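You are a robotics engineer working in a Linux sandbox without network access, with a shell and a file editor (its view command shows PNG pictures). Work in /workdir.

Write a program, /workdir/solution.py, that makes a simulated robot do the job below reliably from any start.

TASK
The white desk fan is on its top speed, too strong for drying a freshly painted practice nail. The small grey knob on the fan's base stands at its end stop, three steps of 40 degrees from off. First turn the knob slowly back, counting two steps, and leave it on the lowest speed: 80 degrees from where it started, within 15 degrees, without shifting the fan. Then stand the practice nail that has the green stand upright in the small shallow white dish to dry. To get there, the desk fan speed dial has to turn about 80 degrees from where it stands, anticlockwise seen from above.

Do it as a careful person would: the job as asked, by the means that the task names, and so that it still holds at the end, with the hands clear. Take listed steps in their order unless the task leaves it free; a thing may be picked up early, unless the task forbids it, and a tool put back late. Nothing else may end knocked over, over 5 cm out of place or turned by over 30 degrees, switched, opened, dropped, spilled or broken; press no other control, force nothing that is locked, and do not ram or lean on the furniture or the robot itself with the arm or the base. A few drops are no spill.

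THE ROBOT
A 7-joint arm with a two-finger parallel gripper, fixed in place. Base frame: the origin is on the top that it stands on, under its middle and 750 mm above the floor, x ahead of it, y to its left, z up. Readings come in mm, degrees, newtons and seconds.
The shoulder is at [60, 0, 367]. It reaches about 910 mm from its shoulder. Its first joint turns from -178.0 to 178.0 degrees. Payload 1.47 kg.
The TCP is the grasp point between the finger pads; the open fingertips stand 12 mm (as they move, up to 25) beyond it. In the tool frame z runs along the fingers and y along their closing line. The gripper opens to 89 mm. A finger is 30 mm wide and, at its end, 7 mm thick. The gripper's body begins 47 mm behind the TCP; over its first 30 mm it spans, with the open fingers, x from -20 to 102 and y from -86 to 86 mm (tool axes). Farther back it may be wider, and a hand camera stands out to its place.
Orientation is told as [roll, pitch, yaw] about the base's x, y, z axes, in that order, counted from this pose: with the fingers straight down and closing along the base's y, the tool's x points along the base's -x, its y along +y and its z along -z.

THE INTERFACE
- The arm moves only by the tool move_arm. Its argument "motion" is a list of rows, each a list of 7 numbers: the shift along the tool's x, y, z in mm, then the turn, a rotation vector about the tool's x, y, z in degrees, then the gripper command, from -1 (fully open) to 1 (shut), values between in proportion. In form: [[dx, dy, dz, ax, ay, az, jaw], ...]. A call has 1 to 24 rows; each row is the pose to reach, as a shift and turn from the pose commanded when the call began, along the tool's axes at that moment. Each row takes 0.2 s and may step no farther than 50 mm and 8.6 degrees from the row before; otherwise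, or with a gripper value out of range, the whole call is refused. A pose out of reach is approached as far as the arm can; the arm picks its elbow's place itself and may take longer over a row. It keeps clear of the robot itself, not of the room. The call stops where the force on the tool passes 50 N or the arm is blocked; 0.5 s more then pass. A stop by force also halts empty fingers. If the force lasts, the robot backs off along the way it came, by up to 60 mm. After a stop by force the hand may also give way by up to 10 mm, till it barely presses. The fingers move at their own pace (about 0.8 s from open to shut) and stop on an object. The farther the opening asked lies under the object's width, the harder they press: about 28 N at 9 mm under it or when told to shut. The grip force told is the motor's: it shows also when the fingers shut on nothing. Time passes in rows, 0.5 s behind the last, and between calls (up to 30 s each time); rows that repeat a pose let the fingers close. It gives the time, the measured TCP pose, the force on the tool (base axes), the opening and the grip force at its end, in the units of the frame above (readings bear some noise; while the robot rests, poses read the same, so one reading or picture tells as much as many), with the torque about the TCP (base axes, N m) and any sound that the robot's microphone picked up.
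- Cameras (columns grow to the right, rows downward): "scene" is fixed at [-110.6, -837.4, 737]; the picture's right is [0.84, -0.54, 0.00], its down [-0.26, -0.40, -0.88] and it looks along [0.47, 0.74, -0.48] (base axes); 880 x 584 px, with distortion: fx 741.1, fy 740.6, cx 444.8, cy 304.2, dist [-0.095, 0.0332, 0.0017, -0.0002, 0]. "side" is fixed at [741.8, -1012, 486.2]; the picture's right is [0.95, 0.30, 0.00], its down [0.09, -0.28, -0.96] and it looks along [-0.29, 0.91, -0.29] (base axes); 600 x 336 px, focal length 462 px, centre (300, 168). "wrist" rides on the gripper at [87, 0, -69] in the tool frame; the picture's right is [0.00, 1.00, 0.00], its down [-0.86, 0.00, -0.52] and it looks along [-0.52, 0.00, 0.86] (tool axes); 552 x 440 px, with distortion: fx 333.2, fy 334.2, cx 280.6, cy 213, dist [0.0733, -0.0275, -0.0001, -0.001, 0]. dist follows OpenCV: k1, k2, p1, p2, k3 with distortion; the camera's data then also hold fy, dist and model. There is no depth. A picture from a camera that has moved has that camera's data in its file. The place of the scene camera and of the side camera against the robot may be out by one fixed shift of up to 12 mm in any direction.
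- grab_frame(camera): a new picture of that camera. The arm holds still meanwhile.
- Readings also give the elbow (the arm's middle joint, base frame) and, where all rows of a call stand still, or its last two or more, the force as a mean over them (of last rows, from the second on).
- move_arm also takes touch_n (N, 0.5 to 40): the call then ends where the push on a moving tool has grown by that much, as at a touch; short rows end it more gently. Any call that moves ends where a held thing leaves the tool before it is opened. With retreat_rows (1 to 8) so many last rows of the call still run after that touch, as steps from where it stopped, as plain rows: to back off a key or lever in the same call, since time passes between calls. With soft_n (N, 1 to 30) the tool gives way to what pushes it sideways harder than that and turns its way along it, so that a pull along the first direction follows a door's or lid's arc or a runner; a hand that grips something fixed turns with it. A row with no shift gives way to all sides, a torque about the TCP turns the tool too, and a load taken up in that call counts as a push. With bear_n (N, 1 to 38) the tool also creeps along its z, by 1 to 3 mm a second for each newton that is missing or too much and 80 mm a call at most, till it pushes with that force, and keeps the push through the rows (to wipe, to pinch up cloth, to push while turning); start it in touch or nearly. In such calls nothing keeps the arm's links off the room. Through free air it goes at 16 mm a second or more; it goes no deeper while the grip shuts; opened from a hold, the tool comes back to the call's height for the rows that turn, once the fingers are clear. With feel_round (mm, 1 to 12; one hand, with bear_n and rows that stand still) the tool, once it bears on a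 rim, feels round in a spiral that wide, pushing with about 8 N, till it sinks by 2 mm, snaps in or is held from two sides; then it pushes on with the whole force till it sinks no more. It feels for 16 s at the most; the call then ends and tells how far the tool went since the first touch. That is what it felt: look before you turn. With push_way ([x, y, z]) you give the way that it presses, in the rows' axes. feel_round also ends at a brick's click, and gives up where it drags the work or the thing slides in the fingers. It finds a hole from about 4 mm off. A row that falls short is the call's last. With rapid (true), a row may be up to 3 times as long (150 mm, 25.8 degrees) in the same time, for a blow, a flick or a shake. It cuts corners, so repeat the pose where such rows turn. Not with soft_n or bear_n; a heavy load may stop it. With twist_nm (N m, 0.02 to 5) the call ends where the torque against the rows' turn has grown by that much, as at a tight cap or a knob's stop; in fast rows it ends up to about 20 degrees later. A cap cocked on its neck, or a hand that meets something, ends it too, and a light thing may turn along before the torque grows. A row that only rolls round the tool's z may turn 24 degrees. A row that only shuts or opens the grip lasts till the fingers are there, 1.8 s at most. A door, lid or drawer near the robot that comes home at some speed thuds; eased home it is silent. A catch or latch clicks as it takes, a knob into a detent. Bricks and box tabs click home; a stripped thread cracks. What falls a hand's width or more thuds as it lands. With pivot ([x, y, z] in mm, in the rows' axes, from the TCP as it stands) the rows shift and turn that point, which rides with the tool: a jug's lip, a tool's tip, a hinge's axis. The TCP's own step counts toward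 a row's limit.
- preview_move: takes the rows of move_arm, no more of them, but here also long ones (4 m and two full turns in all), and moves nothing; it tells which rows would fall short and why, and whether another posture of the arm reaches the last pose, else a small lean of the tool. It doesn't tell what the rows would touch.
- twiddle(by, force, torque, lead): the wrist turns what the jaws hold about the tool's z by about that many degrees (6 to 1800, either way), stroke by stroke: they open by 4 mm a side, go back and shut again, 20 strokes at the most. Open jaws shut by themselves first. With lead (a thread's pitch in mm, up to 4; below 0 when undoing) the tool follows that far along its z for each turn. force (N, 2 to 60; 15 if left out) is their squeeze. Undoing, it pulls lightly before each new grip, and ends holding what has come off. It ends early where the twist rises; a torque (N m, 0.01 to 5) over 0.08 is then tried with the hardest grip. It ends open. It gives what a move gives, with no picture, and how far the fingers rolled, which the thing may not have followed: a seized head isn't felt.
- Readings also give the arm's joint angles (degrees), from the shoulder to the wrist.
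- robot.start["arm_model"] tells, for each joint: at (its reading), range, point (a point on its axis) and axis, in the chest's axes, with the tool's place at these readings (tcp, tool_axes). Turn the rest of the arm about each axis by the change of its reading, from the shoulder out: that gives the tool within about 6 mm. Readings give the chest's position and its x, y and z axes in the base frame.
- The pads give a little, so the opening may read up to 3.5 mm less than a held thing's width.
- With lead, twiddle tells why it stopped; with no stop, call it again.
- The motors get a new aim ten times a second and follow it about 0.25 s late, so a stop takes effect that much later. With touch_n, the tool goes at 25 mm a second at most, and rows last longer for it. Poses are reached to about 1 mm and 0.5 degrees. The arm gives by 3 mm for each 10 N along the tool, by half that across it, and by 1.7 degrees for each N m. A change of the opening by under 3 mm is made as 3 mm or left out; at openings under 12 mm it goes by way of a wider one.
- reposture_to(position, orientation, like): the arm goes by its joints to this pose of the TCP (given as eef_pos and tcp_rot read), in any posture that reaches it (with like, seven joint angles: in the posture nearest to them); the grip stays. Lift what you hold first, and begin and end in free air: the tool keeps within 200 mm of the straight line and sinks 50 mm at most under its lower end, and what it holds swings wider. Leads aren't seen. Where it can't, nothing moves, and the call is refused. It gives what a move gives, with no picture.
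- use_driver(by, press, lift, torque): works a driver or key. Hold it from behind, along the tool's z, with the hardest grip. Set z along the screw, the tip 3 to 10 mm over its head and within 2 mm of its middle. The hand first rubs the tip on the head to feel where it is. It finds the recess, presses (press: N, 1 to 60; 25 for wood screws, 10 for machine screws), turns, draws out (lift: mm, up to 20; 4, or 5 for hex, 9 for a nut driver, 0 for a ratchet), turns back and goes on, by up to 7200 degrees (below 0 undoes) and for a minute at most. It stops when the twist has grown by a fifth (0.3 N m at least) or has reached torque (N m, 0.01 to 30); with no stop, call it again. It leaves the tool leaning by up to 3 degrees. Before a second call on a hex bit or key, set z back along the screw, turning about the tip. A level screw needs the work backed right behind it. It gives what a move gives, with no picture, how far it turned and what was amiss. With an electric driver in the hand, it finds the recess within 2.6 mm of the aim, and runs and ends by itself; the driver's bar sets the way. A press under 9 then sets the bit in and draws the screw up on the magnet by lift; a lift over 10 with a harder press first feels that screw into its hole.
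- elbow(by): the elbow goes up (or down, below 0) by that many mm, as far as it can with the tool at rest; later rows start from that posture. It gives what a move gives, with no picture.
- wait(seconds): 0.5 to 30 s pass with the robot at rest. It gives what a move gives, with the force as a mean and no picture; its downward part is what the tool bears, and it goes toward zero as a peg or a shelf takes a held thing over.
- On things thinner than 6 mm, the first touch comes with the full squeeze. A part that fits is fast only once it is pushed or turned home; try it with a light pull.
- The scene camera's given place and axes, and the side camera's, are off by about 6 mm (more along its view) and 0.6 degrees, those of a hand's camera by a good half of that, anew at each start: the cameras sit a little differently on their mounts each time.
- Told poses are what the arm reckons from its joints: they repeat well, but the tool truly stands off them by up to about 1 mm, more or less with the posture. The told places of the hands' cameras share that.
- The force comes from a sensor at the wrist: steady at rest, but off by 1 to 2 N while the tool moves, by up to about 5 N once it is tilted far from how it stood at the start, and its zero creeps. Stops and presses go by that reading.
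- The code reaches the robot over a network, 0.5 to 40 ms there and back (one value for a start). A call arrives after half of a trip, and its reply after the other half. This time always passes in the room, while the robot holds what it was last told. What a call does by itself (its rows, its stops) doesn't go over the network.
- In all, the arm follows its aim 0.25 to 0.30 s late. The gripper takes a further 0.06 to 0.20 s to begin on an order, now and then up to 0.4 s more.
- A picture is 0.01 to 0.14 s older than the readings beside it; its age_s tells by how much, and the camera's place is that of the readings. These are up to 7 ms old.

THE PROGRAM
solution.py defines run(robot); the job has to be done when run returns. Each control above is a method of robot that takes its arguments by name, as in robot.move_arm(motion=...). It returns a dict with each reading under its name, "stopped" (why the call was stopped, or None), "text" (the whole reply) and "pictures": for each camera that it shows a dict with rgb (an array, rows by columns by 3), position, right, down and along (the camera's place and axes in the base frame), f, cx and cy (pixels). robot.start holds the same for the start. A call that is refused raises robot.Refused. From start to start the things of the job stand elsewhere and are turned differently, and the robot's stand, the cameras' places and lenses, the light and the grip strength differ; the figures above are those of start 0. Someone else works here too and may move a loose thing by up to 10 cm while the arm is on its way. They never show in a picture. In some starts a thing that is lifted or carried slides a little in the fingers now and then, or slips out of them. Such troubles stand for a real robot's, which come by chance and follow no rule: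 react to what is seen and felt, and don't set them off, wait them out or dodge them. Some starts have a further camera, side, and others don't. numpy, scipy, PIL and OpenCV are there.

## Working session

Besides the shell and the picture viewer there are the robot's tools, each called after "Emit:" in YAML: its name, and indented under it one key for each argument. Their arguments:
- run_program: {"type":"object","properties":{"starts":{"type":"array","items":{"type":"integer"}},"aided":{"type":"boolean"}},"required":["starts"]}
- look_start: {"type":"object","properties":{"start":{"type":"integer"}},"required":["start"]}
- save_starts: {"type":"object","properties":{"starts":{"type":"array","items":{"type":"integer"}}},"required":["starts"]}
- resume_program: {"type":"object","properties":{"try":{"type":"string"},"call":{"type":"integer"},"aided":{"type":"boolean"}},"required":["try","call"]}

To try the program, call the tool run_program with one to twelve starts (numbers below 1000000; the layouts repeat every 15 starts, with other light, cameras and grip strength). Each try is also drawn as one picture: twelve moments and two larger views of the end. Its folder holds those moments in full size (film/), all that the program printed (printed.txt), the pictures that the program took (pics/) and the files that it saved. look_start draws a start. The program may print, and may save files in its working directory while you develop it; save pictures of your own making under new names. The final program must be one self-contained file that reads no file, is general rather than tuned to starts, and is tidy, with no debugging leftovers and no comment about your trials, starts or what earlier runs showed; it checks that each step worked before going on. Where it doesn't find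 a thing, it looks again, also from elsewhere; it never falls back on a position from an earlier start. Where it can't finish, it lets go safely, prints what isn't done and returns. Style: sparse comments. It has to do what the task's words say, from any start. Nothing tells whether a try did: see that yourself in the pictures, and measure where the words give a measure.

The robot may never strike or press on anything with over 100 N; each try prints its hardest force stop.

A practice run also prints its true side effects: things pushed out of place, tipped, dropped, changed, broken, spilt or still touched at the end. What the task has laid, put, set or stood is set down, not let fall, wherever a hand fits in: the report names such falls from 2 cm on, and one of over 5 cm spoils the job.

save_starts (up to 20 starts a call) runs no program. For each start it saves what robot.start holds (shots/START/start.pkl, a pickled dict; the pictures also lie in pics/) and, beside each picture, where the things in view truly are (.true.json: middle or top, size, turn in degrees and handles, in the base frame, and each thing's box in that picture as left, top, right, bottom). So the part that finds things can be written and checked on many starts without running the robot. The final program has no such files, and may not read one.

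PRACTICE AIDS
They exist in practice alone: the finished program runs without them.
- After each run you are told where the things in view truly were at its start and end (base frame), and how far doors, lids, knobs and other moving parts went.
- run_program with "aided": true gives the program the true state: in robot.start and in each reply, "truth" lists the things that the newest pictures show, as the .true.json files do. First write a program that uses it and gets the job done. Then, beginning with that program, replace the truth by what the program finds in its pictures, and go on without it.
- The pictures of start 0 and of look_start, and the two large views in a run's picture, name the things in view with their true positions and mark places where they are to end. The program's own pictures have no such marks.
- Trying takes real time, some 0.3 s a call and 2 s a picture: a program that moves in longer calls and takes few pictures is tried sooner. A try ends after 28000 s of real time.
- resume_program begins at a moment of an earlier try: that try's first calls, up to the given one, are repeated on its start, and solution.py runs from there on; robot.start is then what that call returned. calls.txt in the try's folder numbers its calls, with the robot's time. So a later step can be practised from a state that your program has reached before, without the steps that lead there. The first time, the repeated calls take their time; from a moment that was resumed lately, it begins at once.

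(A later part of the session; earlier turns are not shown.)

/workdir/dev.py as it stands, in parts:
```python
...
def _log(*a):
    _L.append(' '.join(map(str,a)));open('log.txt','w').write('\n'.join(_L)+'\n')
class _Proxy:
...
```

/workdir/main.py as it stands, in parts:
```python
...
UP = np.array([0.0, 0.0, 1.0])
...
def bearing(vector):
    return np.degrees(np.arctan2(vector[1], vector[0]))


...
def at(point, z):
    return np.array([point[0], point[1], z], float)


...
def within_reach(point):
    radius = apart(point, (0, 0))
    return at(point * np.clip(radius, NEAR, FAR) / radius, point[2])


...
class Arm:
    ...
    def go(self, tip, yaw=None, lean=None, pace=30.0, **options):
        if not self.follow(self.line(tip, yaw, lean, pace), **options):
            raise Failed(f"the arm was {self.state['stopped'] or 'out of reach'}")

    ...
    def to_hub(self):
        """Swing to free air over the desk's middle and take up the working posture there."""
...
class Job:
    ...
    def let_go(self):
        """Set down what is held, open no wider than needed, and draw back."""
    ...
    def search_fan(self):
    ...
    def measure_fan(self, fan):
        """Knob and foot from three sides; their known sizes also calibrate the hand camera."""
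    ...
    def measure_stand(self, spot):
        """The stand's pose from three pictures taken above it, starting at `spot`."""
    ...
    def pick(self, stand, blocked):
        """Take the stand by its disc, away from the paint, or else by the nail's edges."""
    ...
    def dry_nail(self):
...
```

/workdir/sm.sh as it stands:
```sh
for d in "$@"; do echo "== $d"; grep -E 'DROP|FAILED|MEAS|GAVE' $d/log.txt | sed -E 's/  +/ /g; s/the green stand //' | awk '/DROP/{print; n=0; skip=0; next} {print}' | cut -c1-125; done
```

Emit:
run_program:
  starts: [45,46,47,48,49,50,51,52]

```text
start 45: the program ran to its end; ended at 116 s after 79 calls; force stops 0; side effects: none; picture: runs/012_start45/film.png
truly, at the start (base frame, mm): desk fan speed dial middle [635.0, 303.0, 48.0], turned to 120.0 degrees (shut 0.0, open 120.0); practice nail on a green stand middle [376.0, 122.0, 16.0], turned -36.0 degrees; trinket dish middle [443.0, -28.0, 12.0], turned 47.0 degrees; kettle switch middle [417.0, 338.0, 38.0], turned to 0.0 degrees (shut 0.0, open 14.0); blue gel pot lid middle [349.0, 265.0, 19.0], turned 14.0 degrees; desk fan vanes middle [651.0, 324.0, 266.0], turned to 26506.4 degrees (shut 0.0, open 180.0); kettle lid middle [365.0, 436.0, 215.0], turned to -0.0 degrees (shut 0.0, open 82.0); blue gel pot middle [349.0, 265.0, 11.0], turned 14.0 degrees; pink gel pot lid middle [287.0, 273.0, 19.0], turned 2.0 degrees; kettle middle [393.0, 435.0, 114.0], turned 0.0 degrees; pink gel pot middle [287.0, 273.0, 11.0], turned 2.0 degrees; practice nail on a black stand middle [275.0, 182.0, 16.0], turned 90.0 degrees; desk fan middle [671.0, 361.0, 201.0], turned -30.0 degrees; red gel pot lid middle [225.0, 265.0, 19.0], turned -10.0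 degrees; red gel pot middle [225.0, 265.0, 11.0], turned -10.0 degrees; practice nail on a white stand middle [220.0, 182.0, 16.0], turned 90.0 degrees
truly, at the end (base frame, mm): desk fan speed dial middle [635.0, 303.0, 48.0], turned to 39.9 degrees (shut 0.0, open 120.0); practice nail on a green stand middle [444.0, -28.0, 24.0], turned -40.0 degrees; trinket dish middle [443.0, -28.0, 12.0], turned 47.0 degrees; practice nail on a black stand middle [275.0, 182.0, 16.0], turned 90.0 degrees; blue gel pot lid middle [349.0, 265.0, 19.0], turned 14.0 degrees; blue gel pot middle [349.0, 265.0, 11.0], turned 14.0 degrees; practice nail on a white stand middle [220.0, 182.0, 16.0], turned 90.0 degrees; pink gel pot lid middle [287.0, 273.0, 19.0], turned 2.0 degrees; pink gel pot middle [287.0, 273.0, 11.0], turned 2.0 degrees; kettle switch middle [417.0, 338.0, 38.0], turned to 0.0 degrees (shut 0.0, open 14.0); red gel pot lid middle [225.0, 265.0, 19.0], turned -10.0 degrees; red gel pot middle [225.0, 265.0, 11.0], turned -10.0 degrees; desk fan vanes middle [651.0, 324.0, 266.0], turned to 230188.8 degrees (shut 0.0, open 180.0); blue case clasp button middle [144.0, 208.0, 8.0], slid to -0.0 (shut 0.0, open 2.0); large nail clipper middle [126.0, 190.0, 4.0], turned 93.0 degrees; blue set large nail clipper jaw middle [126.0, 196.0, 6.0], turned to -0.0 degrees (shut 0.0, open 2.0)
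truly, parts that move: desk fan speed dial turns from 0 (shut) to 120 (open) degrees: 120 at the start, 39.8 to 120 on the way, 39.9 at the end; kettle switch turns from 0 (shut) to 14 (open) degrees: 0 at the start, 0 to 0 on the way, 0 at the end; desk fan vanes turns from 0 (shut) to 180 (open) degrees: 26506.4 at the start, 26506.4 to 230189 on the way, 230189 at the end; kettle lid turns from 0 (shut) to 82 (open) degrees: -0 at the start, -0 to -0 on the way, -0 at the end; blue case clasp button slides from 0 (shut) to 2 (open) mm: -0 at the start, -0 to -0 on the way, -0 at the end; blue set large clipper elastic slides from 0 (shut) to 6 (open) mm: 2.4 at the start, 2.4 to 2.4 on the way, 2.4 at the end; blue set large nail clipper jaw turns from 0 (shut) to 2 (open) degrees: -0 at the start, -0 to -0 on the way, -0 at the end; blue set large nail clipper lever turns from 0 (shut) to 174 (open) degrees: -0 at the start, -0 to -0 on the way, -0 at the end
Done: the fan is on its lowest speed and the green nail stands in the dish.

start 46: the program ran to its end; ended at 134 s after 95 calls; force stops 0; side effects: none; picture: runs/012_start46/film.png
truly, at the start (base frame, mm): desk fan speed dial middle [585.0, 303.0, 48.0], turned to 120.0 degrees (shut 0.0, open 120.0); practice nail on a green stand middle [357.0, 201.0, 16.0], turned 138.0 degrees; trinket dish middle [315.0, 88.0, 12.0], turned 177.0 degrees
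truly, at the end (base frame, mm): desk fan speed dial middle [585.0, 302.0, 48.0], turned to 39.6 degrees (shut 0.0, open 120.0); practice nail on a green stand middle [318.0, 87.0, 24.0], turned 148.0 degrees; trinket dish middle [315.0, 88.0, 12.0], turned 177.0 degrees; practice nail on a black stand middle [225.0, 182.0, 16.0], turned 90.0 degrees; blue gel pot lid middle [299.0, 265.0, 19.0], turned 14.0 degrees; blue gel pot middle [299.0, 265.0, 11.0], turned 14.0 degrees; practice nail on a white stand middle [170.0, 182.0, 16.0], turned 90.0 degrees; pink gel pot lid middle [237.0, 273.0, 19.0], turned 2.0 degrees; pink gel pot middle [237.0, 273.0, 11.0], turned 2.0 degrees; red gel pot lid middle [175.0, 265.0, 19.0], turned -10.0 degrees; kettle switch middle [367.0, 338.0, 38.0], turned to 0.0 degrees (shut 0.0, open 14.0); red gel pot middle [175.0, 265.0, 11.0], turned -10.0 degrees; blue case clasp button middle [94.0, 208.0, 8.0], slid to -0.0 (shut 0.0, open 2.0); manicure case middle [62.0, 206.0, 5.0], turned 93.0 degrees; kettle lid middle [315.0, 436.0, 215.0], turned to -0.0 degrees (shut 0.0, open 82.0); kettle middle [343.0, 435.0, 114.0], turned 0.0 degrees
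truly, parts that move: desk fan speed dial turns from 0 (shut) to 120 (open) degrees: 120 at the start, 39.6 to 120 on the way, 39.6 at the end; desk fan vanes turns from 0 (shut) to 180 (open) degrees: 33506.2 at the start, 33506.2 to 211976 on the way, 211976 at the end; kettle switch turns from 0 (shut) to 14 (open) degrees: 0 at the start, 0 to 0 on the way, 0 at the end; kettle lid turns from 0 (shut) to 82 (open) degrees: -0 at the start, -0 to -0 on the way, -0 at the end; blue case clasp button slides from 0 (shut) to 2 (open) mm: -0 at the start, -0 to -0 on the way, -0 at the end; blue set large clipper elastic slides from 0 (shut) to 6 (open) mm: 2.4 at the start, 2.4 to 2.4 on the way, 2.4 at the end; blue set large nail clipper jaw turns from 0 (shut) to 2 (open) degrees: -0 at the start, -0 to -0 on the way, -0 at the end; blue set large nail clipper lever turns from 0 (shut) to 174 (open) degrees: -0 at the start, -0 to -0 on the way, -0 at the end
Looking for the nail again: the green stand is no longer where it was
Done: the fan is on its lowest speed and the green nail stands in the dish.

start 47: the program ran to its end; ended at 118 s after 80 calls; force stops 0; side effects: none; picture: runs/012_start47/film.png
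truly, at the start (base frame, mm): desk fan speed dial middle [685.0, 303.0, 48.0], turned to 120.0 degrees (shut 0.0, open 120.0); practice nail on a green stand middle [452.0, 185.0, 16.0], turned -139.0 degrees; trinket dish middle [706.0, -74.0, 12.0], turned 3.0 degrees; desk fan vanes middle [701.0, 324.0, 266.0], turned to 25958.2 degrees (shut 0.0, open 180.0); blue gel pot lid middle [399.0, 265.0, 19.0], turned 14.0 degrees; kettle lid middle [415.0, 436.0, 215.0], turned to -0.0 degrees (shut 0.0, open 82.0); blue gel pot middle [399.0, 265.0, 11.0], turned 14.0 degrees; practice nail on a black stand middle [325.0, 182.0, 16.0], turned 90.0 degrees; kettle switch middle [467.0, 338.0, 38.0], turned to 0.0 degrees (shut 0.0, open 14.0); pink gel pot lid middle [337.0, 273.0, 19.0], turned 2.0 degrees; pink gel pot middle [337.0, 273.0, 11.0], turned 2.0 degrees; practice nail on a white stand middle [270.0, 182.0, 16.0], turned 90.0 degrees; red gel pot lid middle [275.0, 265.0, 19.0], turned -10.0 degrees; kettle middle [443.0, 435.0, 114.0], turned 0.0 degrees; red gel pot middle [275.0, 265.0, 11.0], turned -10.0 degrees; desk fan middle [721.0, 361.0, 201.0], turned -30.0 degrees
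truly, at the end (base frame, mm): desk fan speed dial middle [685.0, 302.0, 48.0], turned to 40.1 degrees (shut 0.0, open 120.0); practice nail on a green stand middle [709.0, -72.0, 24.0], turned -144.0 degrees; trinket dish middle [706.0, -74.0, 12.0], turned 3.0 degrees; desk fan vanes middle [701.0, 324.0, 266.0], turned to 385763.9 degrees (shut 0.0, open 180.0); desk fan middle [721.0, 361.0, 201.0], turned -30.0 degrees
truly, parts that move: desk fan speed dial turns from 0 (shut) to 120 (open) degrees: 120 at the start, 40.1 to 120 on the way, 40.1 at the end; desk fan vanes turns from 0 (shut) to 180 (open) degrees: 25958.2 at the start, 25958.2 to 385764 on the way, 385764 at the end; kettle lid turns from 0 (shut) to 82 (open) degrees: -0 at the start, -0 to -0 on the way, -0 at the end; kettle switch turns from 0 (shut) to 14 (open) degrees: 0 at the start, 0 to 0 on the way, 0 at the end; blue case clasp button slides from 0 (shut) to 2 (open) mm: -0 at the start, -0 to -0 on the way, -0 at the end; blue set large clipper elastic slides from 0 (shut) to 6 (open) mm: 2.4 at the start, 2.4 to 2.4 on the way, 2.4 at the end; blue set large nail clipper lever turns from 0 (shut) to 174 (open) degrees: -0 at the start, -0 to -0 on the way, -0 at the end; blue set large nail clipper jaw turns from 0 (shut) to 2 (open) degrees: -0 at the start, -0 to -0 on the way, -0 at the end
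Done: the fan is on its lowest speed and the green nail stands in the dish.

start 48: the program ran to its end; ended at 114 s after 78 calls; force stops 0; side effects: none; picture: runs/012_start48/film.png
truly, at the start (base frame, mm): desk fan speed dial middle [585.0, 303.0, 48.0], turned to 120.0 degrees (shut 0.0, open 120.0); practice nail on a green stand middle [248.0, 112.0, 16.0], turned 8.0 degrees; trinket dish middle [515.0, -47.0, 12.0], turned 170.0 degrees; desk fan vanes middle [601.0, 324.0, 266.0], turned to 26337.8 degrees (shut 0.0, open 180.0); desk fan middle [621.0, 361.0, 201.0], turned -30.0 degrees; blue gel pot lid middle [299.0, 265.0, 19.0], turned 14.0 degrees; blue gel pot middle [299.0, 265.0, 11.0], turned 14.0 degrees; kettle switch middle [367.0, 338.0, 38.0], turned to 0.0 degrees (shut 0.0, open 14.0); practice nail on a black stand middle [225.0, 182.0, 16.0], turned 90.0 degrees; pink gel pot lid middle [237.0, 273.0, 19.0], turned 2.0 degrees; pink gel pot middle [237.0, 273.0, 11.0], turned 2.0 degrees
truly, at the end (base frame, mm): desk fan speed dial middle [585.0, 302.0, 48.0], turned to 39.5 degrees (shut 0.0, open 120.0); practice nail on a green stand middle [517.0, -49.0, 24.0], turned 3.0 degrees; trinket dish middle [515.0, -47.0, 12.0], turned 170.0 degrees; desk fan vanes middle [601.0, 324.0, 266.0], turned to 217699.1 degrees (shut 0.0, open 180.0); blue gel pot lid middle [299.0, 265.0, 19.0], turned 14.0 degrees; practice nail on a black stand middle [225.0, 182.0, 16.0], turned 90.0 degrees; blue gel pot middle [299.0, 265.0, 11.0], turned 14.0 degrees; desk fan middle [621.0, 361.0, 201.0], turned -30.0 degrees; kettle switch middle [367.0, 338.0, 38.0], turned to 0.0 degrees (shut 0.0, open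 14.0); practice nail on a white stand middle [170.0, 182.0, 16.0], turned 90.0 degrees; pink gel pot lid middle [237.0, 273.0, 19.0], turned 2.0 degrees; pink gel pot middle [237.0, 273.0, 11.0], turned 2.0 degrees
truly, parts that move: desk fan speed dial turns from 0 (shut) to 120 (open) degrees: 120 at the start, 39.5 to 120 on the way, 39.5 at the end; desk fan vanes turns from 0 (shut) to 180 (open) degrees: 26337.8 at the start, 26337.8 to 217699 on the way, 217699 at the end; kettle switch turns from 0 (shut) to 14 (open) degrees: 0 at the start, 0 to 0 on the way, 0 at the end; kettle lid turns from 0 (shut) to 82 (open) degrees: -0 at the start, -0 to -0 on the way, -0 at the end; blue case clasp button slides from 0 (shut) to 2 (open) mm: -0 at the start, -0 to -0 on the way, -0 at the end; blue set large clipper elastic slides from 0 (shut) to 6 (open) mm: 2.4 at the start, 2.4 to 2.4 on the way, 2.4 at the end; blue set large nail clipper jaw turns from 0 (shut) to 2 (open) degrees: -0 at the start, -0 to -0 on the way, -0 at the end; blue set large nail clipper lever turns from 0 (shut) to 174 (open) degrees: -0 at the start, -0 to -0 on the way, -0 at the end
Done: the fan is on its lowest speed and the green nail stands in the dish.

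start 49: the program ran to its end; ended at 120 s after 79 calls; force stops 0; side effects: none; picture: runs/012_start49/film.png
truly, at the start (base frame, mm): desk fan speed dial middle [635.0, 303.0, 48.0], turned to 120.0 degrees (shut 0.0, open 120.0); practice nail on a green stand middle [347.0, 165.0, 16.0], turned 93.0 degrees; trinket dish middle [391.0, -16.0, 12.0], turned -40.0 degrees; desk fan vanes middle [651.0, 324.0, 266.0], turned to 26422.1 degrees (shut 0.0, open 180.0); kettle lid middle [365.0, 436.0, 215.0], turned to -0.0 degrees (shut 0.0, open 82.0); kettle switch middle [417.0, 338.0, 38.0], turned to 0.0 degrees (shut 0.0, open 14.0); blue gel pot lid middle [349.0, 265.0, 19.0], turned 14.0 degrees; desk fan middle [671.0, 361.0, 201.0], turned -30.0 degrees; kettle middle [393.0, 435.0, 114.0], turned 0.0 degrees; blue gel pot middle [349.0, 265.0, 11.0], turned 14.0 degrees; pink gel pot lid middle [287.0, 273.0, 19.0], turned 2.0 degrees; pink gel pot middle [287.0, 273.0, 11.0], turned 2.0 degrees; practice nail on a black stand middle [275.0, 182.0, 16.0], turned 90.0 degrees; kettle base middle [362.0, 435.0, 12.0], turned 0.0 degrees; red gel pot lid middle [225.0, 265.0, 19.0], turned -10.0 degrees; red gel pot middle [225.0, 265.0, 11.0], turned -10.0 degrees
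truly, at the end (base frame, mm): desk fan speed dial middle [635.0, 303.0, 48.0], turned to 39.5 degrees (shut 0.0, open 120.0); practice nail on a green stand middle [394.0, -17.0, 24.0], turned 93.0 degrees; trinket dish middle [391.0, -16.0, 12.0], turned -40.0 degrees; practice nail on a black stand middle [275.0, 182.0, 16.0], turned 90.0 degrees; practice nail on a white stand middle [220.0, 182.0, 16.0], turned 90.0 degrees; blue gel pot lid middle [349.0, 265.0, 19.0], turned 14.0 degrees; blue gel pot middle [349.0, 265.0, 11.0], turned 14.0 degrees; pink gel pot lid middle [287.0, 273.0, 19.0], turned 2.0 degrees; pink gel pot middle [287.0, 273.0, 11.0], turned 2.0 degrees; red gel pot lid middle [225.0, 265.0, 19.0], turned -10.0 degrees; red gel pot middle [225.0, 265.0, 11.0], turned -10.0 degrees; kettle switch middle [417.0, 338.0, 38.0], turned to 0.0 degrees (shut 0.0, open 14.0); blue case clasp button middle [144.0, 208.0, 8.0], slid to -0.0 (shut 0.0, open 2.0); blue set large clipper elastic middle [126.0, 192.0, 6.0], slid to 2.4 (shut 0.0, open 6.0); large nail clipper middle [126.0, 190.0, 4.0], turned 93.0 degrees; blue set large nail clipper jaw middle [126.0, 196.0, 6.0], turned to -0.0 degrees (shut 0.0, open 2.0)
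truly, parts that move: desk fan speed dial turns from 0 (shut) to 120 (open) degrees: 120 at the start, 39.5 to 120 on the way, 39.5 at the end; desk fan vanes turns from 0 (shut) to 180 (open) degrees: 26422.1 at the start, 26422.1 to 233106 on the way, 233106 at the end; kettle lid turns from 0 (shut) to 82 (open) degrees: -0 at the start, -0 to -0 on the way, -0 at the end; kettle switch turns from 0 (shut) to 14 (open) degrees: 0 at the start, 0 to 0 on the way, 0 at the end; blue case clasp button slides from 0 (shut) to 2 (open) mm: -0 at the start, -0 to -0 on the way, -0 at the end; blue set large clipper elastic slides from 0 (shut) to 6 (open) mm: 2.4 at the start, 2.4 to 2.4 on the way, 2.4 at the end; blue set large nail clipper lever turns from 0 (shut) to 174 (open) degrees: -0 at the start, -0 to -0 on the way, -0 at the end; blue set large nail clipper jaw turns from 0 (shut) to 2 (open) degrees: -0 at the start, -0 to -0 on the way, -0 at the end
Done: the fan is on its lowest speed and the green nail stands in the dish.

start 50: the program ran to its end; ended at 115 s after 79 calls; force stops 0; side effects: none; picture: runs/012_start50/film.png
truly, at the start (base frame, mm): desk fan speed dial middle [585.0, 303.0, 48.0], turned to 120.0 degrees (shut 0.0, open 120.0); practice nail on a green stand middle [310.0, 165.0, 16.0], turned -163.0 degrees; trinket dish middle [624.0, 2.0, 12.0], turned 106.0 degrees; desk fan vanes middle [601.0, 324.0, 266.0], turned to 26253.4 degrees (shut 0.0, open 180.0); desk fan middle [621.0, 361.0, 201.0], turned -30.0 degrees; blue gel pot lid middle [299.0, 265.0, 19.0], turned 14.0 degrees; kettle switch middle [367.0, 338.0, 38.0], turned to 0.0 degrees (shut 0.0, open 14.0); blue gel pot middle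 [299.0, 265.0, 11.0], turned 14.0 degrees; practice nail on a black stand middle [225.0, 182.0, 16.0], turned 90.0 degrees; pink gel pot lid middle [237.0, 273.0, 19.0], turned 2.0 degrees; kettle lid middle [315.0, 436.0, 215.0], turned to -0.0 degrees (shut 0.0, open 82.0); pink gel pot middle [237.0, 273.0, 11.0], turned 2.0 degrees; practice nail on a white stand middle [170.0, 182.0, 16.0], turned 90.0 degrees; kettle middle [343.0, 435.0, 114.0], turned 0.0 degrees
truly, at the end (base frame, mm): desk fan speed dial middle [585.0, 303.0, 48.0], turned to 40.0 degrees (shut 0.0, open 120.0); practice nail on a green stand middle [625.0, 1.0, 24.0], turned -163.0 degrees; trinket dish middle [624.0, 2.0, 12.0], turned 106.0 degrees; desk fan vanes middle [601.0, 324.0, 266.0], turned to 217545.7 degrees (shut 0.0, open 180.0); desk fan middle [621.0, 361.0, 201.0], turned -30.0 degrees; kettle switch middle [367.0, 338.0, 38.0], turned to 0.0 degrees (shut 0.0, open 14.0); blue gel pot lid middle [299.0, 265.0, 19.0], turned 14.0 degrees; blue gel pot middle [299.0, 265.0, 11.0], turned 14.0 degrees
truly, parts that move: desk fan speed dial turns from 0 (shut) to 120 (open) degrees: 120 at the start, 39.9 to 120 on the way, 40 at the end; desk fan vanes turns from 0 (shut) to 180 (open) degrees: 26253.4 at the start, 26253.4 to 217546 on the way, 217546 at the end; kettle switch turns from 0 (shut) to 14 (open) degrees: 0 at the start, 0 to 0 on the way, 0 at the end; kettle lid turns from 0 (shut) to 82 (open) degrees: -0 at the start, -0 to -0 on the way, -0 at the end; blue case clasp button slides from 0 (shut) to 2 (open) mm: -0 at the start, -0 to -0 on the way, -0 at the end; blue set large clipper elastic slides from 0 (shut) to 6 (open) mm: 2.4 at the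 start, 2.4 to 2.4 on the way, 2.4 at the end; blue set large nail clipper jaw turns from 0 (shut) to 2 (open) degrees: -0 at the start, -0 to -0 on the way, -0 at the end; blue set large nail clipper lever turns from 0 (shut) to 174 (open) degrees: -0 at the start, -0 to -0 on the way, -0 at the end
Done: the fan is on its lowest speed and the green nail stands in the dish.

start 51: the program ran to its end; ended at 140 s after 100 calls; force stops 0; side effects: none; picture: runs/012_start51/film.png
truly, at the start (base frame, mm): desk fan speed dial middle [635.0, 303.0, 48.0], turned to 120.0 degrees (shut 0.0, open 120.0); practice nail on a green stand middle [399.0, 191.0, 16.0], turned 99.0 degrees; trinket dish middle [313.0, 35.0, 12.0], turned -71.0 degrees; kettle lid middle [365.0, 436.0, 215.0], turned to -0.0 degrees (shut 0.0, open 82.0); pink gel pot lid middle [287.0, 273.0, 19.0], turned 2.0 degrees; red gel pot lid middle [225.0, 265.0, 19.0], turned -10.0 degrees; blue gel pot lid middle [349.0, 265.0, 19.0], turned 14.0 degrees; pink gel pot middle [287.0, 273.0, 11.0], turned 2.0 degrees; sixty second key middle [167.0, 395.0, 88.0], slid to -0.0 (shut 0.0, open 2.0); red gel pot middle [225.0, 265.0, 11.0], turned -10.0 degrees; practice nail on a black stand middle [275.0, 182.0, 16.0], turned 90.0 degrees; blue gel pot middle [349.0, 265.0, 11.0], turned 14.0 degrees; practice nail on a white stand middle [220.0, 182.0, 16.0], turned 90.0 degrees; kettle switch middle [417.0, 338.0, 38.0], turned to 0.0 degrees (shut 0.0, open 14.0); kettle middle [393.0, 435.0, 114.0], turned 0.0 degrees; blue case clasp button middle [144.0, 208.0, 8.0], slid to -0.0 (shut 0.0, open 2.0)
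truly, at the end (base frame, mm): desk fan speed dial middle [635.0, 302.0, 48.0], turned to 39.7 degrees (shut 0.0, open 120.0); practice nail on a green stand middle [314.0, 33.0, 24.0], turned 110.0 degrees; trinket dish middle [313.0, 35.0, 12.0], turned -71.0 degrees; practice nail on a black stand middle [275.0, 182.0, 16.0], turned 90.0 degrees; practice nail on a white stand middle [220.0, 182.0, 16.0], turned 90.0 degrees; blue gel pot lid middle [349.0, 265.0, 19.0], turned 14.0 degrees; blue gel pot middle [349.0, 265.0, 11.0], turned 14.0 degrees; pink gel pot lid middle [287.0, 273.0, 19.0], turned 2.0 degrees; pink gel pot middle [287.0, 273.0, 11.0], turned 2.0 degrees; red gel pot lid middle [225.0, 265.0, 19.0], turned -10.0 degrees; red gel pot middle [225.0, 265.0, 11.0], turned -10.0 degrees; blue set large clipper elastic middle [126.0, 192.0, 6.0], slid to 2.4 (shut 0.0, open 6.0); large nail clipper middle [126.0, 190.0, 4.0], turned 93.0 degrees; blue set large nail clipper lever middle [126.0, 197.0, 7.0], turned to -0.0 degrees (shut 0.0, open 174.0); blue set large nail clipper jaw middle [126.0, 196.0, 6.0], turned to -0.0 degrees (shut 0.0, open 2.0); blue set spare elastic middle [112.0, 192.0, 3.0], slid to -0.0 (shut 0.0, open 6.0)
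truly, parts that move: desk fan speed dial turns from 0 (shut) to 120 (open) degrees: 120 at the start, 39.6 to 120 on the way, 39.7 at the end; kettle lid turns from 0 (shut) to 82 (open) degrees: -0 at the start, -0 to -0 on the way, -0 at the end; sixty second key slides from 0 (shut) to 2 (open) mm: -0 at the start, -0 to -0 on the way, -0 at the end; kettle switch turns from 0 (shut) to 14 (open) degrees: 0 at the start, 0 to 0 on the way, 0 at the end; blue case clasp button slides from 0 (shut) to 2 (open) mm: -0 at the start, -0 to -0 on the way, -0 at the end; desk fan vanes turns from 0 (shut) to 180 (open) degrees: 45016 at the start, 45016 to 227494 on the way, 227494 at the end; blue set large clipper elastic slides from 0 (shut) to 6 (open) mm: 2.4 at the start, 2.4 to 2.4 on the way, 2.4 at the end; blue set large nail clipper lever turns from 0 (shut) to 174 (open) degrees: -0 at the start, -0 to -0 on the way, -0 at the end
Looking for the nail again: the green stand is no longer where it was
Done: the fan is on its lowest speed and the green nail stands in the dish.

start 52: the program ran to its end; ended at 116 s after 80 calls; force stops 0; side effects: none; picture: runs/012_start52/film.png
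truly, at the start (base frame, mm): desk fan speed dial middle [685.0, 303.0, 48.0], turned to 120.0 degrees (shut 0.0, open 120.0); practice nail on a green stand middle [370.0, 105.0, 16.0], turned 125.0 degrees; trinket dish middle [301.0, -23.0, 12.0], turned -99.0 degrees; practice nail on a black stand middle [325.0, 182.0, 16.0], turned 90.0 degrees; blue gel pot lid middle [399.0, 265.0, 19.0], turned 14.0 degrees; practice nail on a white stand middle [270.0, 182.0, 16.0], turned 90.0 degrees; pink gel pot lid middle [337.0, 273.0, 19.0], turned 2.0 degrees; blue gel pot middle [399.0, 265.0, 11.0], turned 14.0 degrees; pink gel pot middle [337.0, 273.0, 11.0], turned 2.0 degrees; red gel pot lid middle [275.0, 265.0, 19.0], turned -10.0 degrees; red gel pot middle [275.0, 265.0, 11.0], turned -10.0 degrees; kettle switch middle [467.0, 338.0, 38.0], turned to 0.0 degrees (shut 0.0, open 14.0); blue case clasp button middle [194.0, 208.0, 8.0], slid to -0.0 (shut 0.0, open 2.0); blue set large clipper elastic middle [176.0, 192.0, 6.0], slid to 2.4 (shut 0.0, open 6.0); blue set large nail clipper lever middle [176.0, 197.0, 7.0], turned to -0.0 degrees (shut 0.0, open 174.0); blue set large nail clipper jaw middle [176.0, 196.0, 6.0], turned to -0.0 degrees (shut 0.0, open 2.0)
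truly, at the end (base frame, mm): desk fan speed dial middle [685.0, 302.0, 48.0], turned to 39.9 degrees (shut 0.0, open 120.0); practice nail on a green stand middle [301.0, -23.0, 24.0], turned 120.0 degrees; trinket dish middle [301.0, -23.0, 12.0], turned -99.0 degrees; practice nail on a black stand middle [325.0, 182.0, 16.0], turned 90.0 degrees; practice nail on a white stand middle [270.0, 182.0, 16.0], turned 90.0 degrees; blue set large clipper elastic middle [176.0, 192.0, 6.0], slid to 2.4 (shut 0.0, open 6.0); large nail clipper middle [176.0, 190.0, 4.0], turned 93.0 degrees; blue set large nail clipper jaw middle [176.0, 196.0, 6.0], turned to -0.0 degrees (shut 0.0, open 2.0); blue set large nail clipper lever middle [176.0, 197.0, 7.0], turned to -0.0 degrees (shut 0.0, open 174.0); blue case clasp button middle [194.0, 208.0, 8.0], slid to -0.0 (shut 0.0, open 2.0); blue set spare elastic middle [162.0, 192.0, 3.0], slid to -0.0 (shut 0.0, open 6.0); blue set small clipper elastic middle [149.0, 191.0, 6.0], slid to 2.4 (shut 0.0, open 6.0); small nail clipper middle [149.0, 190.0, 4.0], turned 93.0 degrees; blue set small nail clipper jaw middle [149.0, 195.0, 6.0], turned to -0.0 degrees (shut 0.0, open 2.0); blue set small nail clipper lever middle [149.0, 196.0, 7.0], turned to -0.0 degrees (shut 0.0, open 174.0); manicure case middle [162.0, 206.0, 5.0], turned 93.0 degrees
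truly, parts that move: desk fan speed dial turns from 0 (shut) to 120 (open) degrees: 120 at the start, 39.8 to 120 on the way, 39.9 at the end; kettle switch turns from 0 (shut) to 14 (open) degrees: 0 at the start, 0 to 0 on the way, 0 at the end; blue case clasp button slides from 0 (shut) to 2 (open) mm: -0 at the start, -0 to -0 on the way, -0 at the end; blue set large clipper elastic slides from 0 (shut) to 6 (open) mm: 2.4 at the start, 2.4 to 2.4 on the way, 2.4 at the end; blue set large nail clipper lever turns from 0 (shut) to 174 (open) degrees: -0 at the start, -0 to -0 on the way, -0 at the end; blue set large nail clipper jaw turns from 0 (shut) to 2 (open) degrees: -0 at the start, -0 to -0 on the way, -0 at the end; kettle lid turns from 0 (shut) to 82 (open) degrees: -0 at the start, -0 to -0 on the way, -0 at the end; desk fan vanes turns from 0 (shut) to 180 (open) degrees: 32915.9 at the start, 32915.9 to 226938 on the way, 226938 at the end
Done: the fan is on its lowest speed and the green nail stands in the dish.
```

```bash
cd /workdir && cp main.py main_v3.py && sed -n 1,200p runs/012_start47/log.txt | grep -v ' pic ' | cut -c1-135 | sed -n '8,45p'
```

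```text
  #10 move 6 17.9 [627.3, 202.3, 165.0] [  0 -12  62] F [0.3, 0.2, 0.4] w 88.8 [ 56  42 -46 102  52  49 103]  
measure_fan -> Fan(knob=array([682.9, 302.5, 117.9]), heading=np.float64(61.0908216695475)) mount [ 0.8  0.2 -6.7 -0.1  0.   0.1]
  #12 move 1 19.8 [627.3, 202.6, 164.9] [  0 -12  62] F [0.25, 0.32, 0.35] w 52.1 [ 56  42 -46 102  52  49 103]  
  #13 move 7 21.9 [644.5, 233.8, 124.1] [  0 -50  61] F [0.0, -0.1, 0.4] w 52.1 [ 36  41 -26 109 107  47  49]  
  #14 move 7 23.9 [632.8, 278.0, 105.2] [  0 -50  26] F [-0.2, -0.1, 0.3] w 52.1 [ 54  45 -27 105 158  18  40]  
  #15 move 11 27.0 [674.2, 298.2, 66.5] [  0 -50  26] F [-0.2, -0.2, -0.1] w 52.1 [ 49  57 -24  90 156  15  44]  
  #16 wait 0 28.0 [674.3, 298.5, 66.7] [  0 -50  26] F [-0.16, -0.12, -0.06] w 52.1 [ 49  57 -24  90 156  15  44]  
  #17 move 1 29.4 [674.4, 298.1, 66.7] [  0 -50  26] F [-0.08, -0.51, 0.17] w 31.4 [ 49  57 -24  90 156  15  44]  
  #18 wait 0 30.4 [674.4, 298.1, 66.7] [  0 -50  26] F [0.29, -1.31, 0.34] w 31.4 [ 49  57 -24  90 156  15  44]  
  #19 move 6 32.4 [675.4, 296.2, 66.7] [  1 -50  36] F [3.6, -0.7, 0.8] w 30.7 [ 44  54 -20  93 142  23  47]  
  #20 wait 0 33.4 [675.4, 296.2, 66.7] [  1 -50  36] F [4.02, -1.3, 0.61] w 30.7 [ 44  54 -20  93 141  23  47]  
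  #21 move 6 35.1 [676.7, 294.9, 66.8] [  1 -50  46] F [2.6, -2.0, 0.6] w 30.7 [ 39  54 -18  95 128  30  49]  
  #22 wait 0 36.1 [676.7, 294.8, 66.8] [  1 -50  46] F [2.48, -1.98, 0.55] w 30.7 [ 39  54 -18  95 128  30  49]  
  #23 move 6 37.9 [678.1, 293.7, 66.6] [  1 -50  56] F [1.3, -0.9, 0.3] w 30.7 [ 36  54 -18  94 115  38  51]  
  #24 wait 0 38.9 [678.1, 293.7, 66.6] [  1 -50  56] F [1.34, -0.5, 0.48] w 30.7 [ 36  54 -18  94 115  38  51]  
  #25 move 6 40.7 [679.7, 292.7, 66.7] [  0 -50  66] F [1.4, -0.5, 0.6] w 30.7 [ 33  56 -19  90 105  46  52]  
  #26 wait 0 42.2 [679.6, 292.6, 66.7] [  0 -50  66] F [1.49, -0.38, 0.54] w 30.7 [ 33  56 -19  90 105  46  52]  
  #27 wait 0 43.2 [679.6, 292.6, 66.7] [  1 -50  66] F [1.42, -0.33, 0.57] w 30.7 [ 33  56 -19  90 105  46  52]  
  #28 move 6 44.9 [681.9, 292.0, 66.9] [  0 -50  76] F [1.8, -1.0, 0.0] w 30.7 [ 30  59 -20  85  96  54  53]  
  #29 wait 0 46.0 [681.9, 292.0, 66.9] [  0 -50  76] F [1.89, -0.72, 0.21] w 30.7 [ 30  59 -20  85  96  54  53]  
  #30 move 6 47.7 [683.6, 291.5, 66.8] [  0 -50  86] F [2.6, -1.0, 0.1] w 30.7 [ 28  63 -22  77  88  62  53] click 
  #31 wait 0 48.7 [683.6, 291.5, 66.8] [  0 -50  86] F [2.25, -0.73, 0.1] w 30.7 [ 28  63 -22  77  88  62  53]  
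  #32 move 6 50.5 [685.7, 291.8, 66.9] [  0 -50  96] F [-1.2, -2.5, 0.4] w 30.7 [ 24  69 -22  65  80  71  54]  
  #33 wait 0 51.5 [685.7, 291.8, 67.0] [  0 -50  96] F [-1.32, -2.61, 0.61] w 30.7 [ 24  69 -22  65  80  71  54]  
  #34 move 6 53.2 [687.5, 291.9, 66.9] [  0 -50 106] F [1.1, -0.1, 0.1] w 30.7 [ 20  78 -22  49  74  80  56]  
  #35 wait 0 54.8 [687.5, 291.9, 66.9] [  0 -50 106] F [1.01, 0.21, 0.14] w 30.7 [ 20  78 -22  49  74  80  56]  
turn_knob -> None
  #36 move 1 55.9 [687.6, 291.9, 66.8] [  0 -50 106] F [0.19, 0.13, 0.25] w 51.5 [ 20  78 -22  48  74  81  56]  
  #37 move 8 58.1 [700.2, 247.6, 105.1] [  0 -50 106] F [0.0, 0.2, 0.2] w 51.5 [ 16  75 -23  48  72  85  56]  
  #38 move 1 59.2 [700.2, 247.6, 105.1] [  0 -50 106] F [0.03, 0.15, 0.13] w 88.4 [ 16  75 -23  48  72  85  56]  
  #39 move 7 61.2 [695.5, 188.2, 164.6] [  0 -12  96] F [0.5, -0.3, 0.4] w 88.4 [ 41  57 -46  73  54  70  72]  
  #41 move 12 64.2 [579.2, 251.6, 163.8] [  0 -12  26] F [0.2, 0.2, 0.2] w 88.4 [ 81  49 -63 110  63  47 140]  
  #43 move 7 66.2 [627.1, 201.4, 164.0] [  0 -12  61] F [0.5, -0.1, 0.2] w 88.4 [ 62  48 -55 101  60  55 100]  
measure_fan -> Fan(knob=array([683.5, 302.7,  18.5]), heading=np.float64(60.90041291426256)) mount [ 0.4  0.6 -6.1 -0.1  0.1  0.1]
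  #45 move 13 69.8 [470.2, -40.1, 340.0] [ 0  0 38] F [0.2, 0.3, 0.4] w 88.4 [  96   35 -114  125   33   74  109]  
  #46 repo 0 72.0 [470.2, -40.1, 340.0] [ 0  0 90] F [0.4, 0.1, 0.3] w 88.4 [ 40 -16 -42 127 -11  66  94]  
  #47 move 2 72.9 [470.1, -40.1, 339.9] [ 0  0 90] F [0.23, 0.04, 0.34] w 88.4 [ 40 -16 -42 127 -12  66  94]  
search_desk -> [451.7 177.5   8. ]
```

View /workdir/runs/012_start47/film.png

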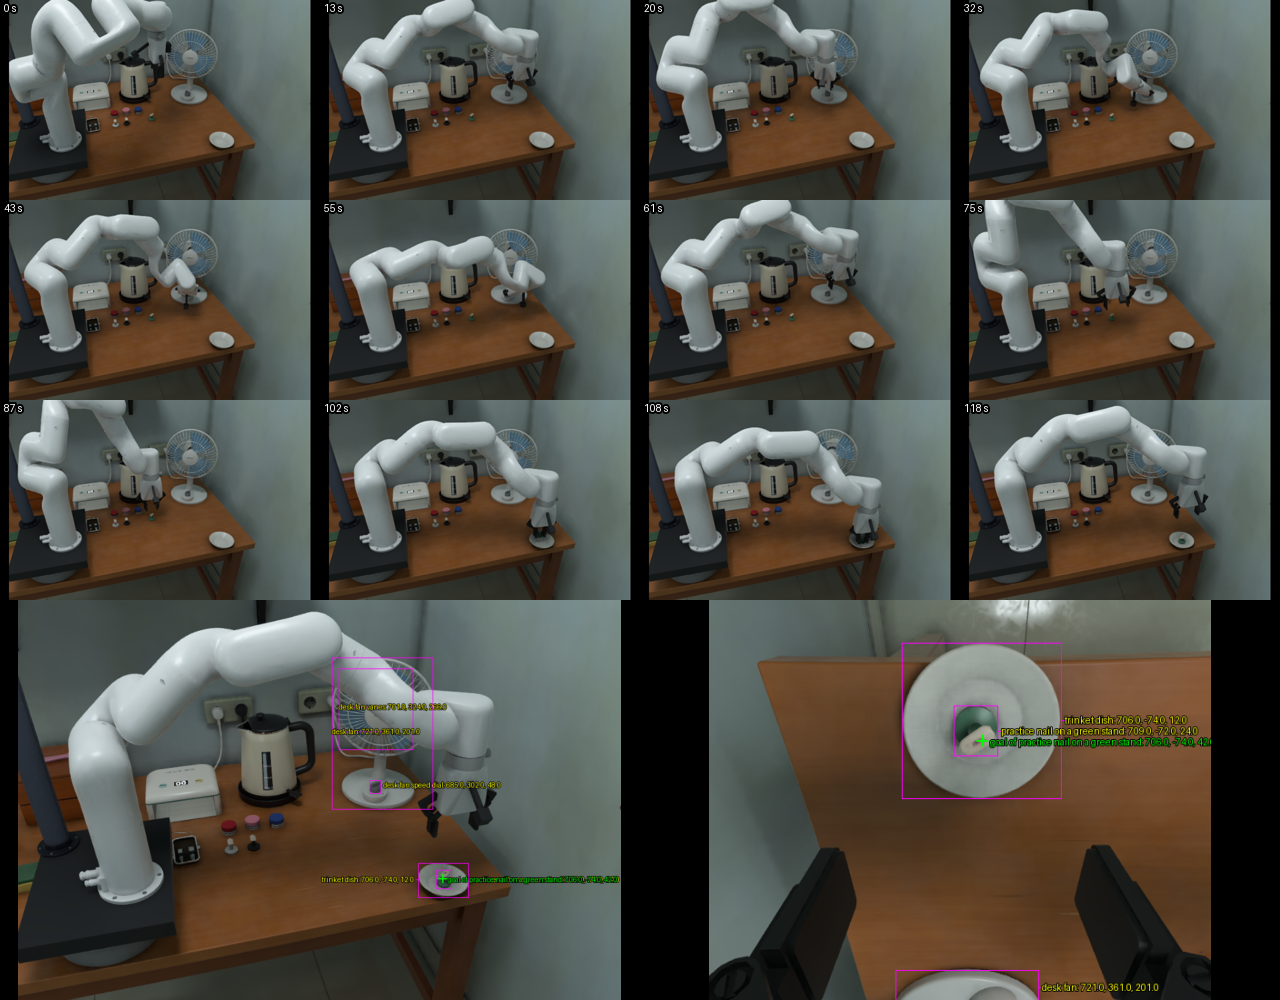

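```bash
cd /workdir && cat > near.py <<'E'

_drop=run
def run(robot):
    T={t['name']:t for t in robot.start['truth']}
    if [t for n,t in T.items() if n.endswith('dish')][0]['centre'][1]>100: return _drop(robot)
    robot=_Proxy(robot);job=Job(robot);arm=job.arm
    arm.to_hub();job.measure_fan(job.search_fan())
    spot=None
    for goal in ((225,95),(195,60),(180,-10),(245,30)):
        for _ in range(3):
            st=job.measure_stand(spot)
            job.approach=lambda s,b:(bearing(s)+180,26.,False)
            try: job.pick(st,[]);break
            except Failed: job.let_go();spot=None
            finally: del job.approach
        try:
            arm.go(at(arm.tip,60),pace=8.);arm.go(at(goal,60),bearing(goal)+180,pace=15.)
        except Failed: pass
        job.let_go();_log('DROP',goal)
        arm.go(within_reach(at(arm.tip,130)),lean=0)
        try: job.dry_nail()
        except Failed as e:
            job.let_go();_log('GAVE UP',e);return
        spot=job.dish
E
cat main.py dev.py drop2.py near.py > solution.py; python3 -c "import solution"
```

```text
(no output)
```

Emit:
run_program:
  starts: [3,8]
  aided: true

```text
start 3: the program ran to its end; ended at 399 s after 239 calls; force stops 0; side effects: none; picture: runs/013_start3/film.png
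truly, at the start (base frame, mm): desk fan speed dial middle [585.0, 303.0, 48.0], turned to 120.0 degrees (shut 0.0, open 120.0); practice nail on a green stand middle [248.0, 112.0, 16.0], turned 8.0 degrees; trinket dish middle [515.0, -47.0, 12.0], turned 170.0 degrees
truly, at the end (base frame, mm): desk fan speed dial middle [585.0, 303.0, 48.0], turned to 120.0 degrees (shut 0.0, open 120.0); practice nail on a green stand middle [516.0, -50.0, 24.0], turned -5.0 degrees; trinket dish middle [515.0, -47.0, 12.0], turned 170.0 degrees; desk fan vanes middle [601.0, 324.0, 266.0], turned to 1701830.8 degrees (shut 0.0, open 180.0); blue gel pot lid middle [299.0, 265.0, 19.0], turned 14.0 degrees; practice nail on a black stand middle [225.0, 182.0, 16.0], turned 90.0 degrees; blue gel pot middle [299.0, 265.0, 11.0], turned 14.0 degrees; desk fan middle [621.0, 361.0, 201.0], turned -30.0 degrees; kettle switch middle [367.0, 338.0, 38.0], turned to 0.0 degrees (shut 0.0, open 14.0); practice nail on a white stand middle [170.0, 182.0, 16.0], turned 90.0 degrees; pink gel pot lid middle [237.0, 273.0, 19.0], turned 2.0 degrees; pink gel pot middle [237.0, 273.0, 11.0], turned 2.0 degrees
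truly, parts that move: desk fan speed dial turns from 0 (shut) to 120 (open) degrees: 120 at the start, 120 to 120 on the way, 120 at the end; desk fan vanes turns from 0 (shut) to 180 (open) degrees: 36373.3 at the start, 36373.3 to 1.70183e+06 on the way, 1.70183e+06 at the end; kettle switch turns from 0 (shut) to 14 (open) degrees: 0 at the start, 0 to 0 on the way, 0 at the end; kettle lid turns from 0 (shut) to 82 (open) degrees: -0 at the start, -0 to -0 on the way, -0 at the end; blue case clasp button slides from 0 (shut) to 2 (open) mm: -0 at the start, -0 to -0 on the way, -0 at the end; blue set large clipper elastic slides from 0 (shut) to 6 (open) mm: 2.4 at the start, 2.4 to 2.4 on the way, 2.4 at the end; blue set large nail clipper jaw turns from 0 (shut) to 2 (open) degrees: -0 at the start, -0 to -0 on the way, -0 at the end; blue set large nail clipper lever turns from 0 (shut) to 174 (open) degrees: -0 at the start, -0 to -0 on the way, -0 at the end

start 8: the program ran to its end; ended at 152 s after 131 calls; force stops 0; side effects: green tip tipped; desk fan is still touched; picture: runs/013_start8/film.png
truly, at the start (base frame, mm): desk fan speed dial middle [635.0, 303.0, 48.0], turned to 120.0 degrees (shut 0.0, open 120.0); practice nail on a green stand middle [376.0, 162.0, 16.0], turned -35.0 degrees; trinket dish middle [554.0, 114.0, 12.0], turned 76.0 degrees; desk fan vanes middle [651.0, 324.0, 266.0], turned to 26548.6 degrees (shut 0.0, open 180.0); practice nail on a black stand middle [275.0, 182.0, 16.0], turned 90.0 degrees
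truly, at the end (base frame, mm): desk fan speed dial middle [645.0, 302.0, 51.0], turned to 120.0 degrees (shut 0.0, open 120.0); practice nail on a green stand middle [560.0, 252.0, 11.0], turned 22.0 degrees; trinket dish middle [554.0, 114.0, 12.0], turned 76.0 degrees; desk fan middle [681.0, 364.0, 202.0], turned -27.0 degrees; desk fan vanes middle [665.0, 327.0, 268.0], turned to 667140.2 degrees (shut 0.0, open 180.0); kettle switch middle [417.0, 338.0, 38.0], turned to 0.0 degrees (shut 0.0, open 14.0); blue gel pot lid middle [349.0, 265.0, 19.0], turned 14.0 degrees; kettle middle [393.0, 435.0, 114.0], turned 0.0 degrees; blue gel pot middle [349.0, 265.0, 11.0], turned 14.0 degrees; kettle lid middle [365.0, 436.0, 215.0], turned to -0.0 degrees (shut 0.0, open 82.0); kettle base middle [362.0, 435.0, 12.0], turned 0.0 degrees; pink gel pot lid middle [287.0, 273.0, 19.0], turned 2.0 degrees; pink gel pot middle [287.0, 273.0, 11.0], turned 2.0 degrees; fan cord middle [665.0, 551.0, 36.0]; practice nail on a black stand middle [275.0, 182.0, 16.0], turned 90.0 degrees; red gel pot lid middle [225.0, 265.0, 19.0], turned -10.0 degrees
truly, parts that move: desk fan speed dial turns from 0 (shut) to 120 (open) degrees: 120 at the start, 120 to 120 on the way, 120 at the end; desk fan vanes turns from 0 (shut) to 180 (open) degrees: 26548.6 at the start, 26548.6 to 667140 on the way, 667140 at the end; kettle switch turns from 0 (shut) to 14 (open) degrees: 0 at the start, 0 to 0 on the way, 0 at the end; kettle lid turns from 0 (shut) to 82 (open) degrees: -0 at the start, -0 to -0 on the way, -0 at the end; blue case clasp button slides from 0 (shut) to 2 (open) mm: -0 at the start, -0 to -0 on the way, -0 at the end; blue set large clipper elastic slides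 from 0 (shut) to 6 (open) mm: 2.4 at the start, 2.4 to 2.4 on the way, 2.4 at the end; blue set large nail clipper lever turns from 0 (shut) to 174 (open) degrees: -0 at the start, -0 to -0 on the way, -0 at the end; blue set large nail clipper jaw turns from 0 (shut) to 2 (open) degrees: -0 at the start, -0 to -0 on the way, -0 at the end
Looking for the nail again: the hand cannot get over the stand
Looking for the nail again: the hand cannot get over the stand
Looking for the nail again: the hand cannot get over the stand
Looking for the nail again: the hand cannot get over the stand
Looking for the nail again: the hand cannot get over the stand
Looking for the nail again: the hand cannot get over the stand
```

```bash
cd /workdir && bash sm.sh runs/013_start3 | cut -c1-100; grep -E 'approach' runs/013_start3/log.txt | cut -c1-100;  grep -A34 -E 'DROP' runs/013_start8/log.txt | cut -c1-140 | grep -v ' pic '
```

```text
== runs/013_start3
DROP (225, 95)
DROP (195, 60)
DROP (180, -10)
DROP (245, 30)
approach -> (np.float64(202.61407908412326), 11.387311120643188, False)
approach -> (np.float64(197.04507054228105), 20.234787069993438, False)
approach -> (np.float64(176.38059850192187), 26.300233061039414, False)
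approach -> (np.float64(186.71387172215412), 10.80128336046486, False)
DROP 59 87
  #39 move 8 56.1 [558.3, 172.1, 320.1] [ 0  0 90] F [-0.3, 0.2, 0.0] w 88.8 [ 44  12 -27 104   6  65 105]  
  #40 move 9 58.5 [469.8, -40.3, 340.2] [ 0  0 68] F [-0.2, 0.3, 0.0] w 88.8 [ 34 -15 -37 127  -9  65 114]  
  #41 repo 0 59.7 [469.8, -40.5, 340.1] [ 0  0 90] F [-0.3, 0.2, 0.1] w 88.8 [ 41 -16 -42 127 -12  66  94]  
  #42 move 2 60.6 [469.8, -40.0, 339.8] [ 0  0 90] F [-0.26, 0.16, 0.24] w 88.8 [ 40 -16 -42 127 -12  66  94]  
search_desk -> [565.7 246.9   8. ]
  #44 move 11 63.7 [566.0, 151.9, 155.1] [ 0  0 90] F [-0.2, 0.1, 0.2] w 88.8 [ 44  28 -29 114  20  43  93]  
  #46 move 5 65.4 [495.0, 217.0, 154.9] [ 0  0 90] F [-0.5, 0.2, 0.0] w 88.8 [ 55  21 -29 124  16  38 105]  
  #48 move 5 67.1 [574.9, 260.9, 155.7] [-1 -1 90] F [-7.9, -5.0, 3.8] w 88.8 [ 50  35 -27 102  22  46 102]  
measure_stand -> [564.5 239.3 111.2  16.  111.3] dish [554.4 111.7   0. ]
  MEAS 50 [564.5 239.3 111.2  16.  111.3] err [-0.  -1.   0.1] tilt 111 r 128 dish [554.0, 114.0, 12.0]
approach -> (np.float64(111.15204440986429), 0.0, True)
  #51 move 1 70.0 [575.0, 260.5, 155.3] [-1 -1 90] F [-5.94, -4.19, 3.11] w 45.9 [ 50  35 -27 102  22  46 103]  
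  #52 move 5 71.4 [576.3, 256.3, 152.6] [  0   0 103] F [-0.7, -1.0, 0.0] w 45.5 [ 48  35 -24 102  20  46  91]  stopped in row 4: the force 
pick FAILED the hand cannot get over the stand
  #53 move 1 72.8 [574.7, 253.4, 149.1] [  0  -1 102] F [-1.89, -3.44, -2.15] w 88.1 [ 47  35 -24 102  20  47  91]  
  #54 move 2 73.7 [574.9, 253.4, 152.2] [  1   0 102] F [-1.7, -4.7, -2.7] w 88.1 [ 48  35 -25 102  19  48  92]  
  #55 move 5 75.3 [575.9, 161.6, 155.8] [ 0  0 90] F [-0.3, 0.3, 0.3] w 88.8 [ 44  30 -29 111  20  44  94]  
  #57 move 5 77.0 [505.7, 226.6, 155.5] [ 0  0 90] F [-0.3, 0.0, 0.2] w 88.8 [ 55  23 -29 121  17  40 105]  
  #59 move 5 78.7 [586.1, 271.1, 156.6] [-1 -1 90] F [-6.1, -4.9, 4.5] w 88.8 [ 48  37 -25  98  21  48 104]  
measure_stand -> [564.8 239.3 111.3  15.8 111.4] dish [554.8 111.4   0. ]
  MEAS 61 [564.8 239.3 111.3  15.8 111.4] err [ 0.2 -0.9 -0.2] tilt 111 r 128 dish [554.0, 114.0, 12.0]
approach -> (np.float64(111.28736964695929), 0.0, True)
  #62 move 1 81.5 [586.2, 271.2, 156.1] [-1 -1 90] F [-4.97, -4.4, 3.36] w 46.5 [ 48  37 -25  98  21  48 104]  
  #63 move 5 83.0 [587.3, 262.1, 150.3] [  0  -1 103] F [-2.4, -5.5, -1.1] w 45.5 [ 45  37 -22  99  19  48  92]  stopped in row 5: the force
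pick FAILED the hand cannot get over the stand
```

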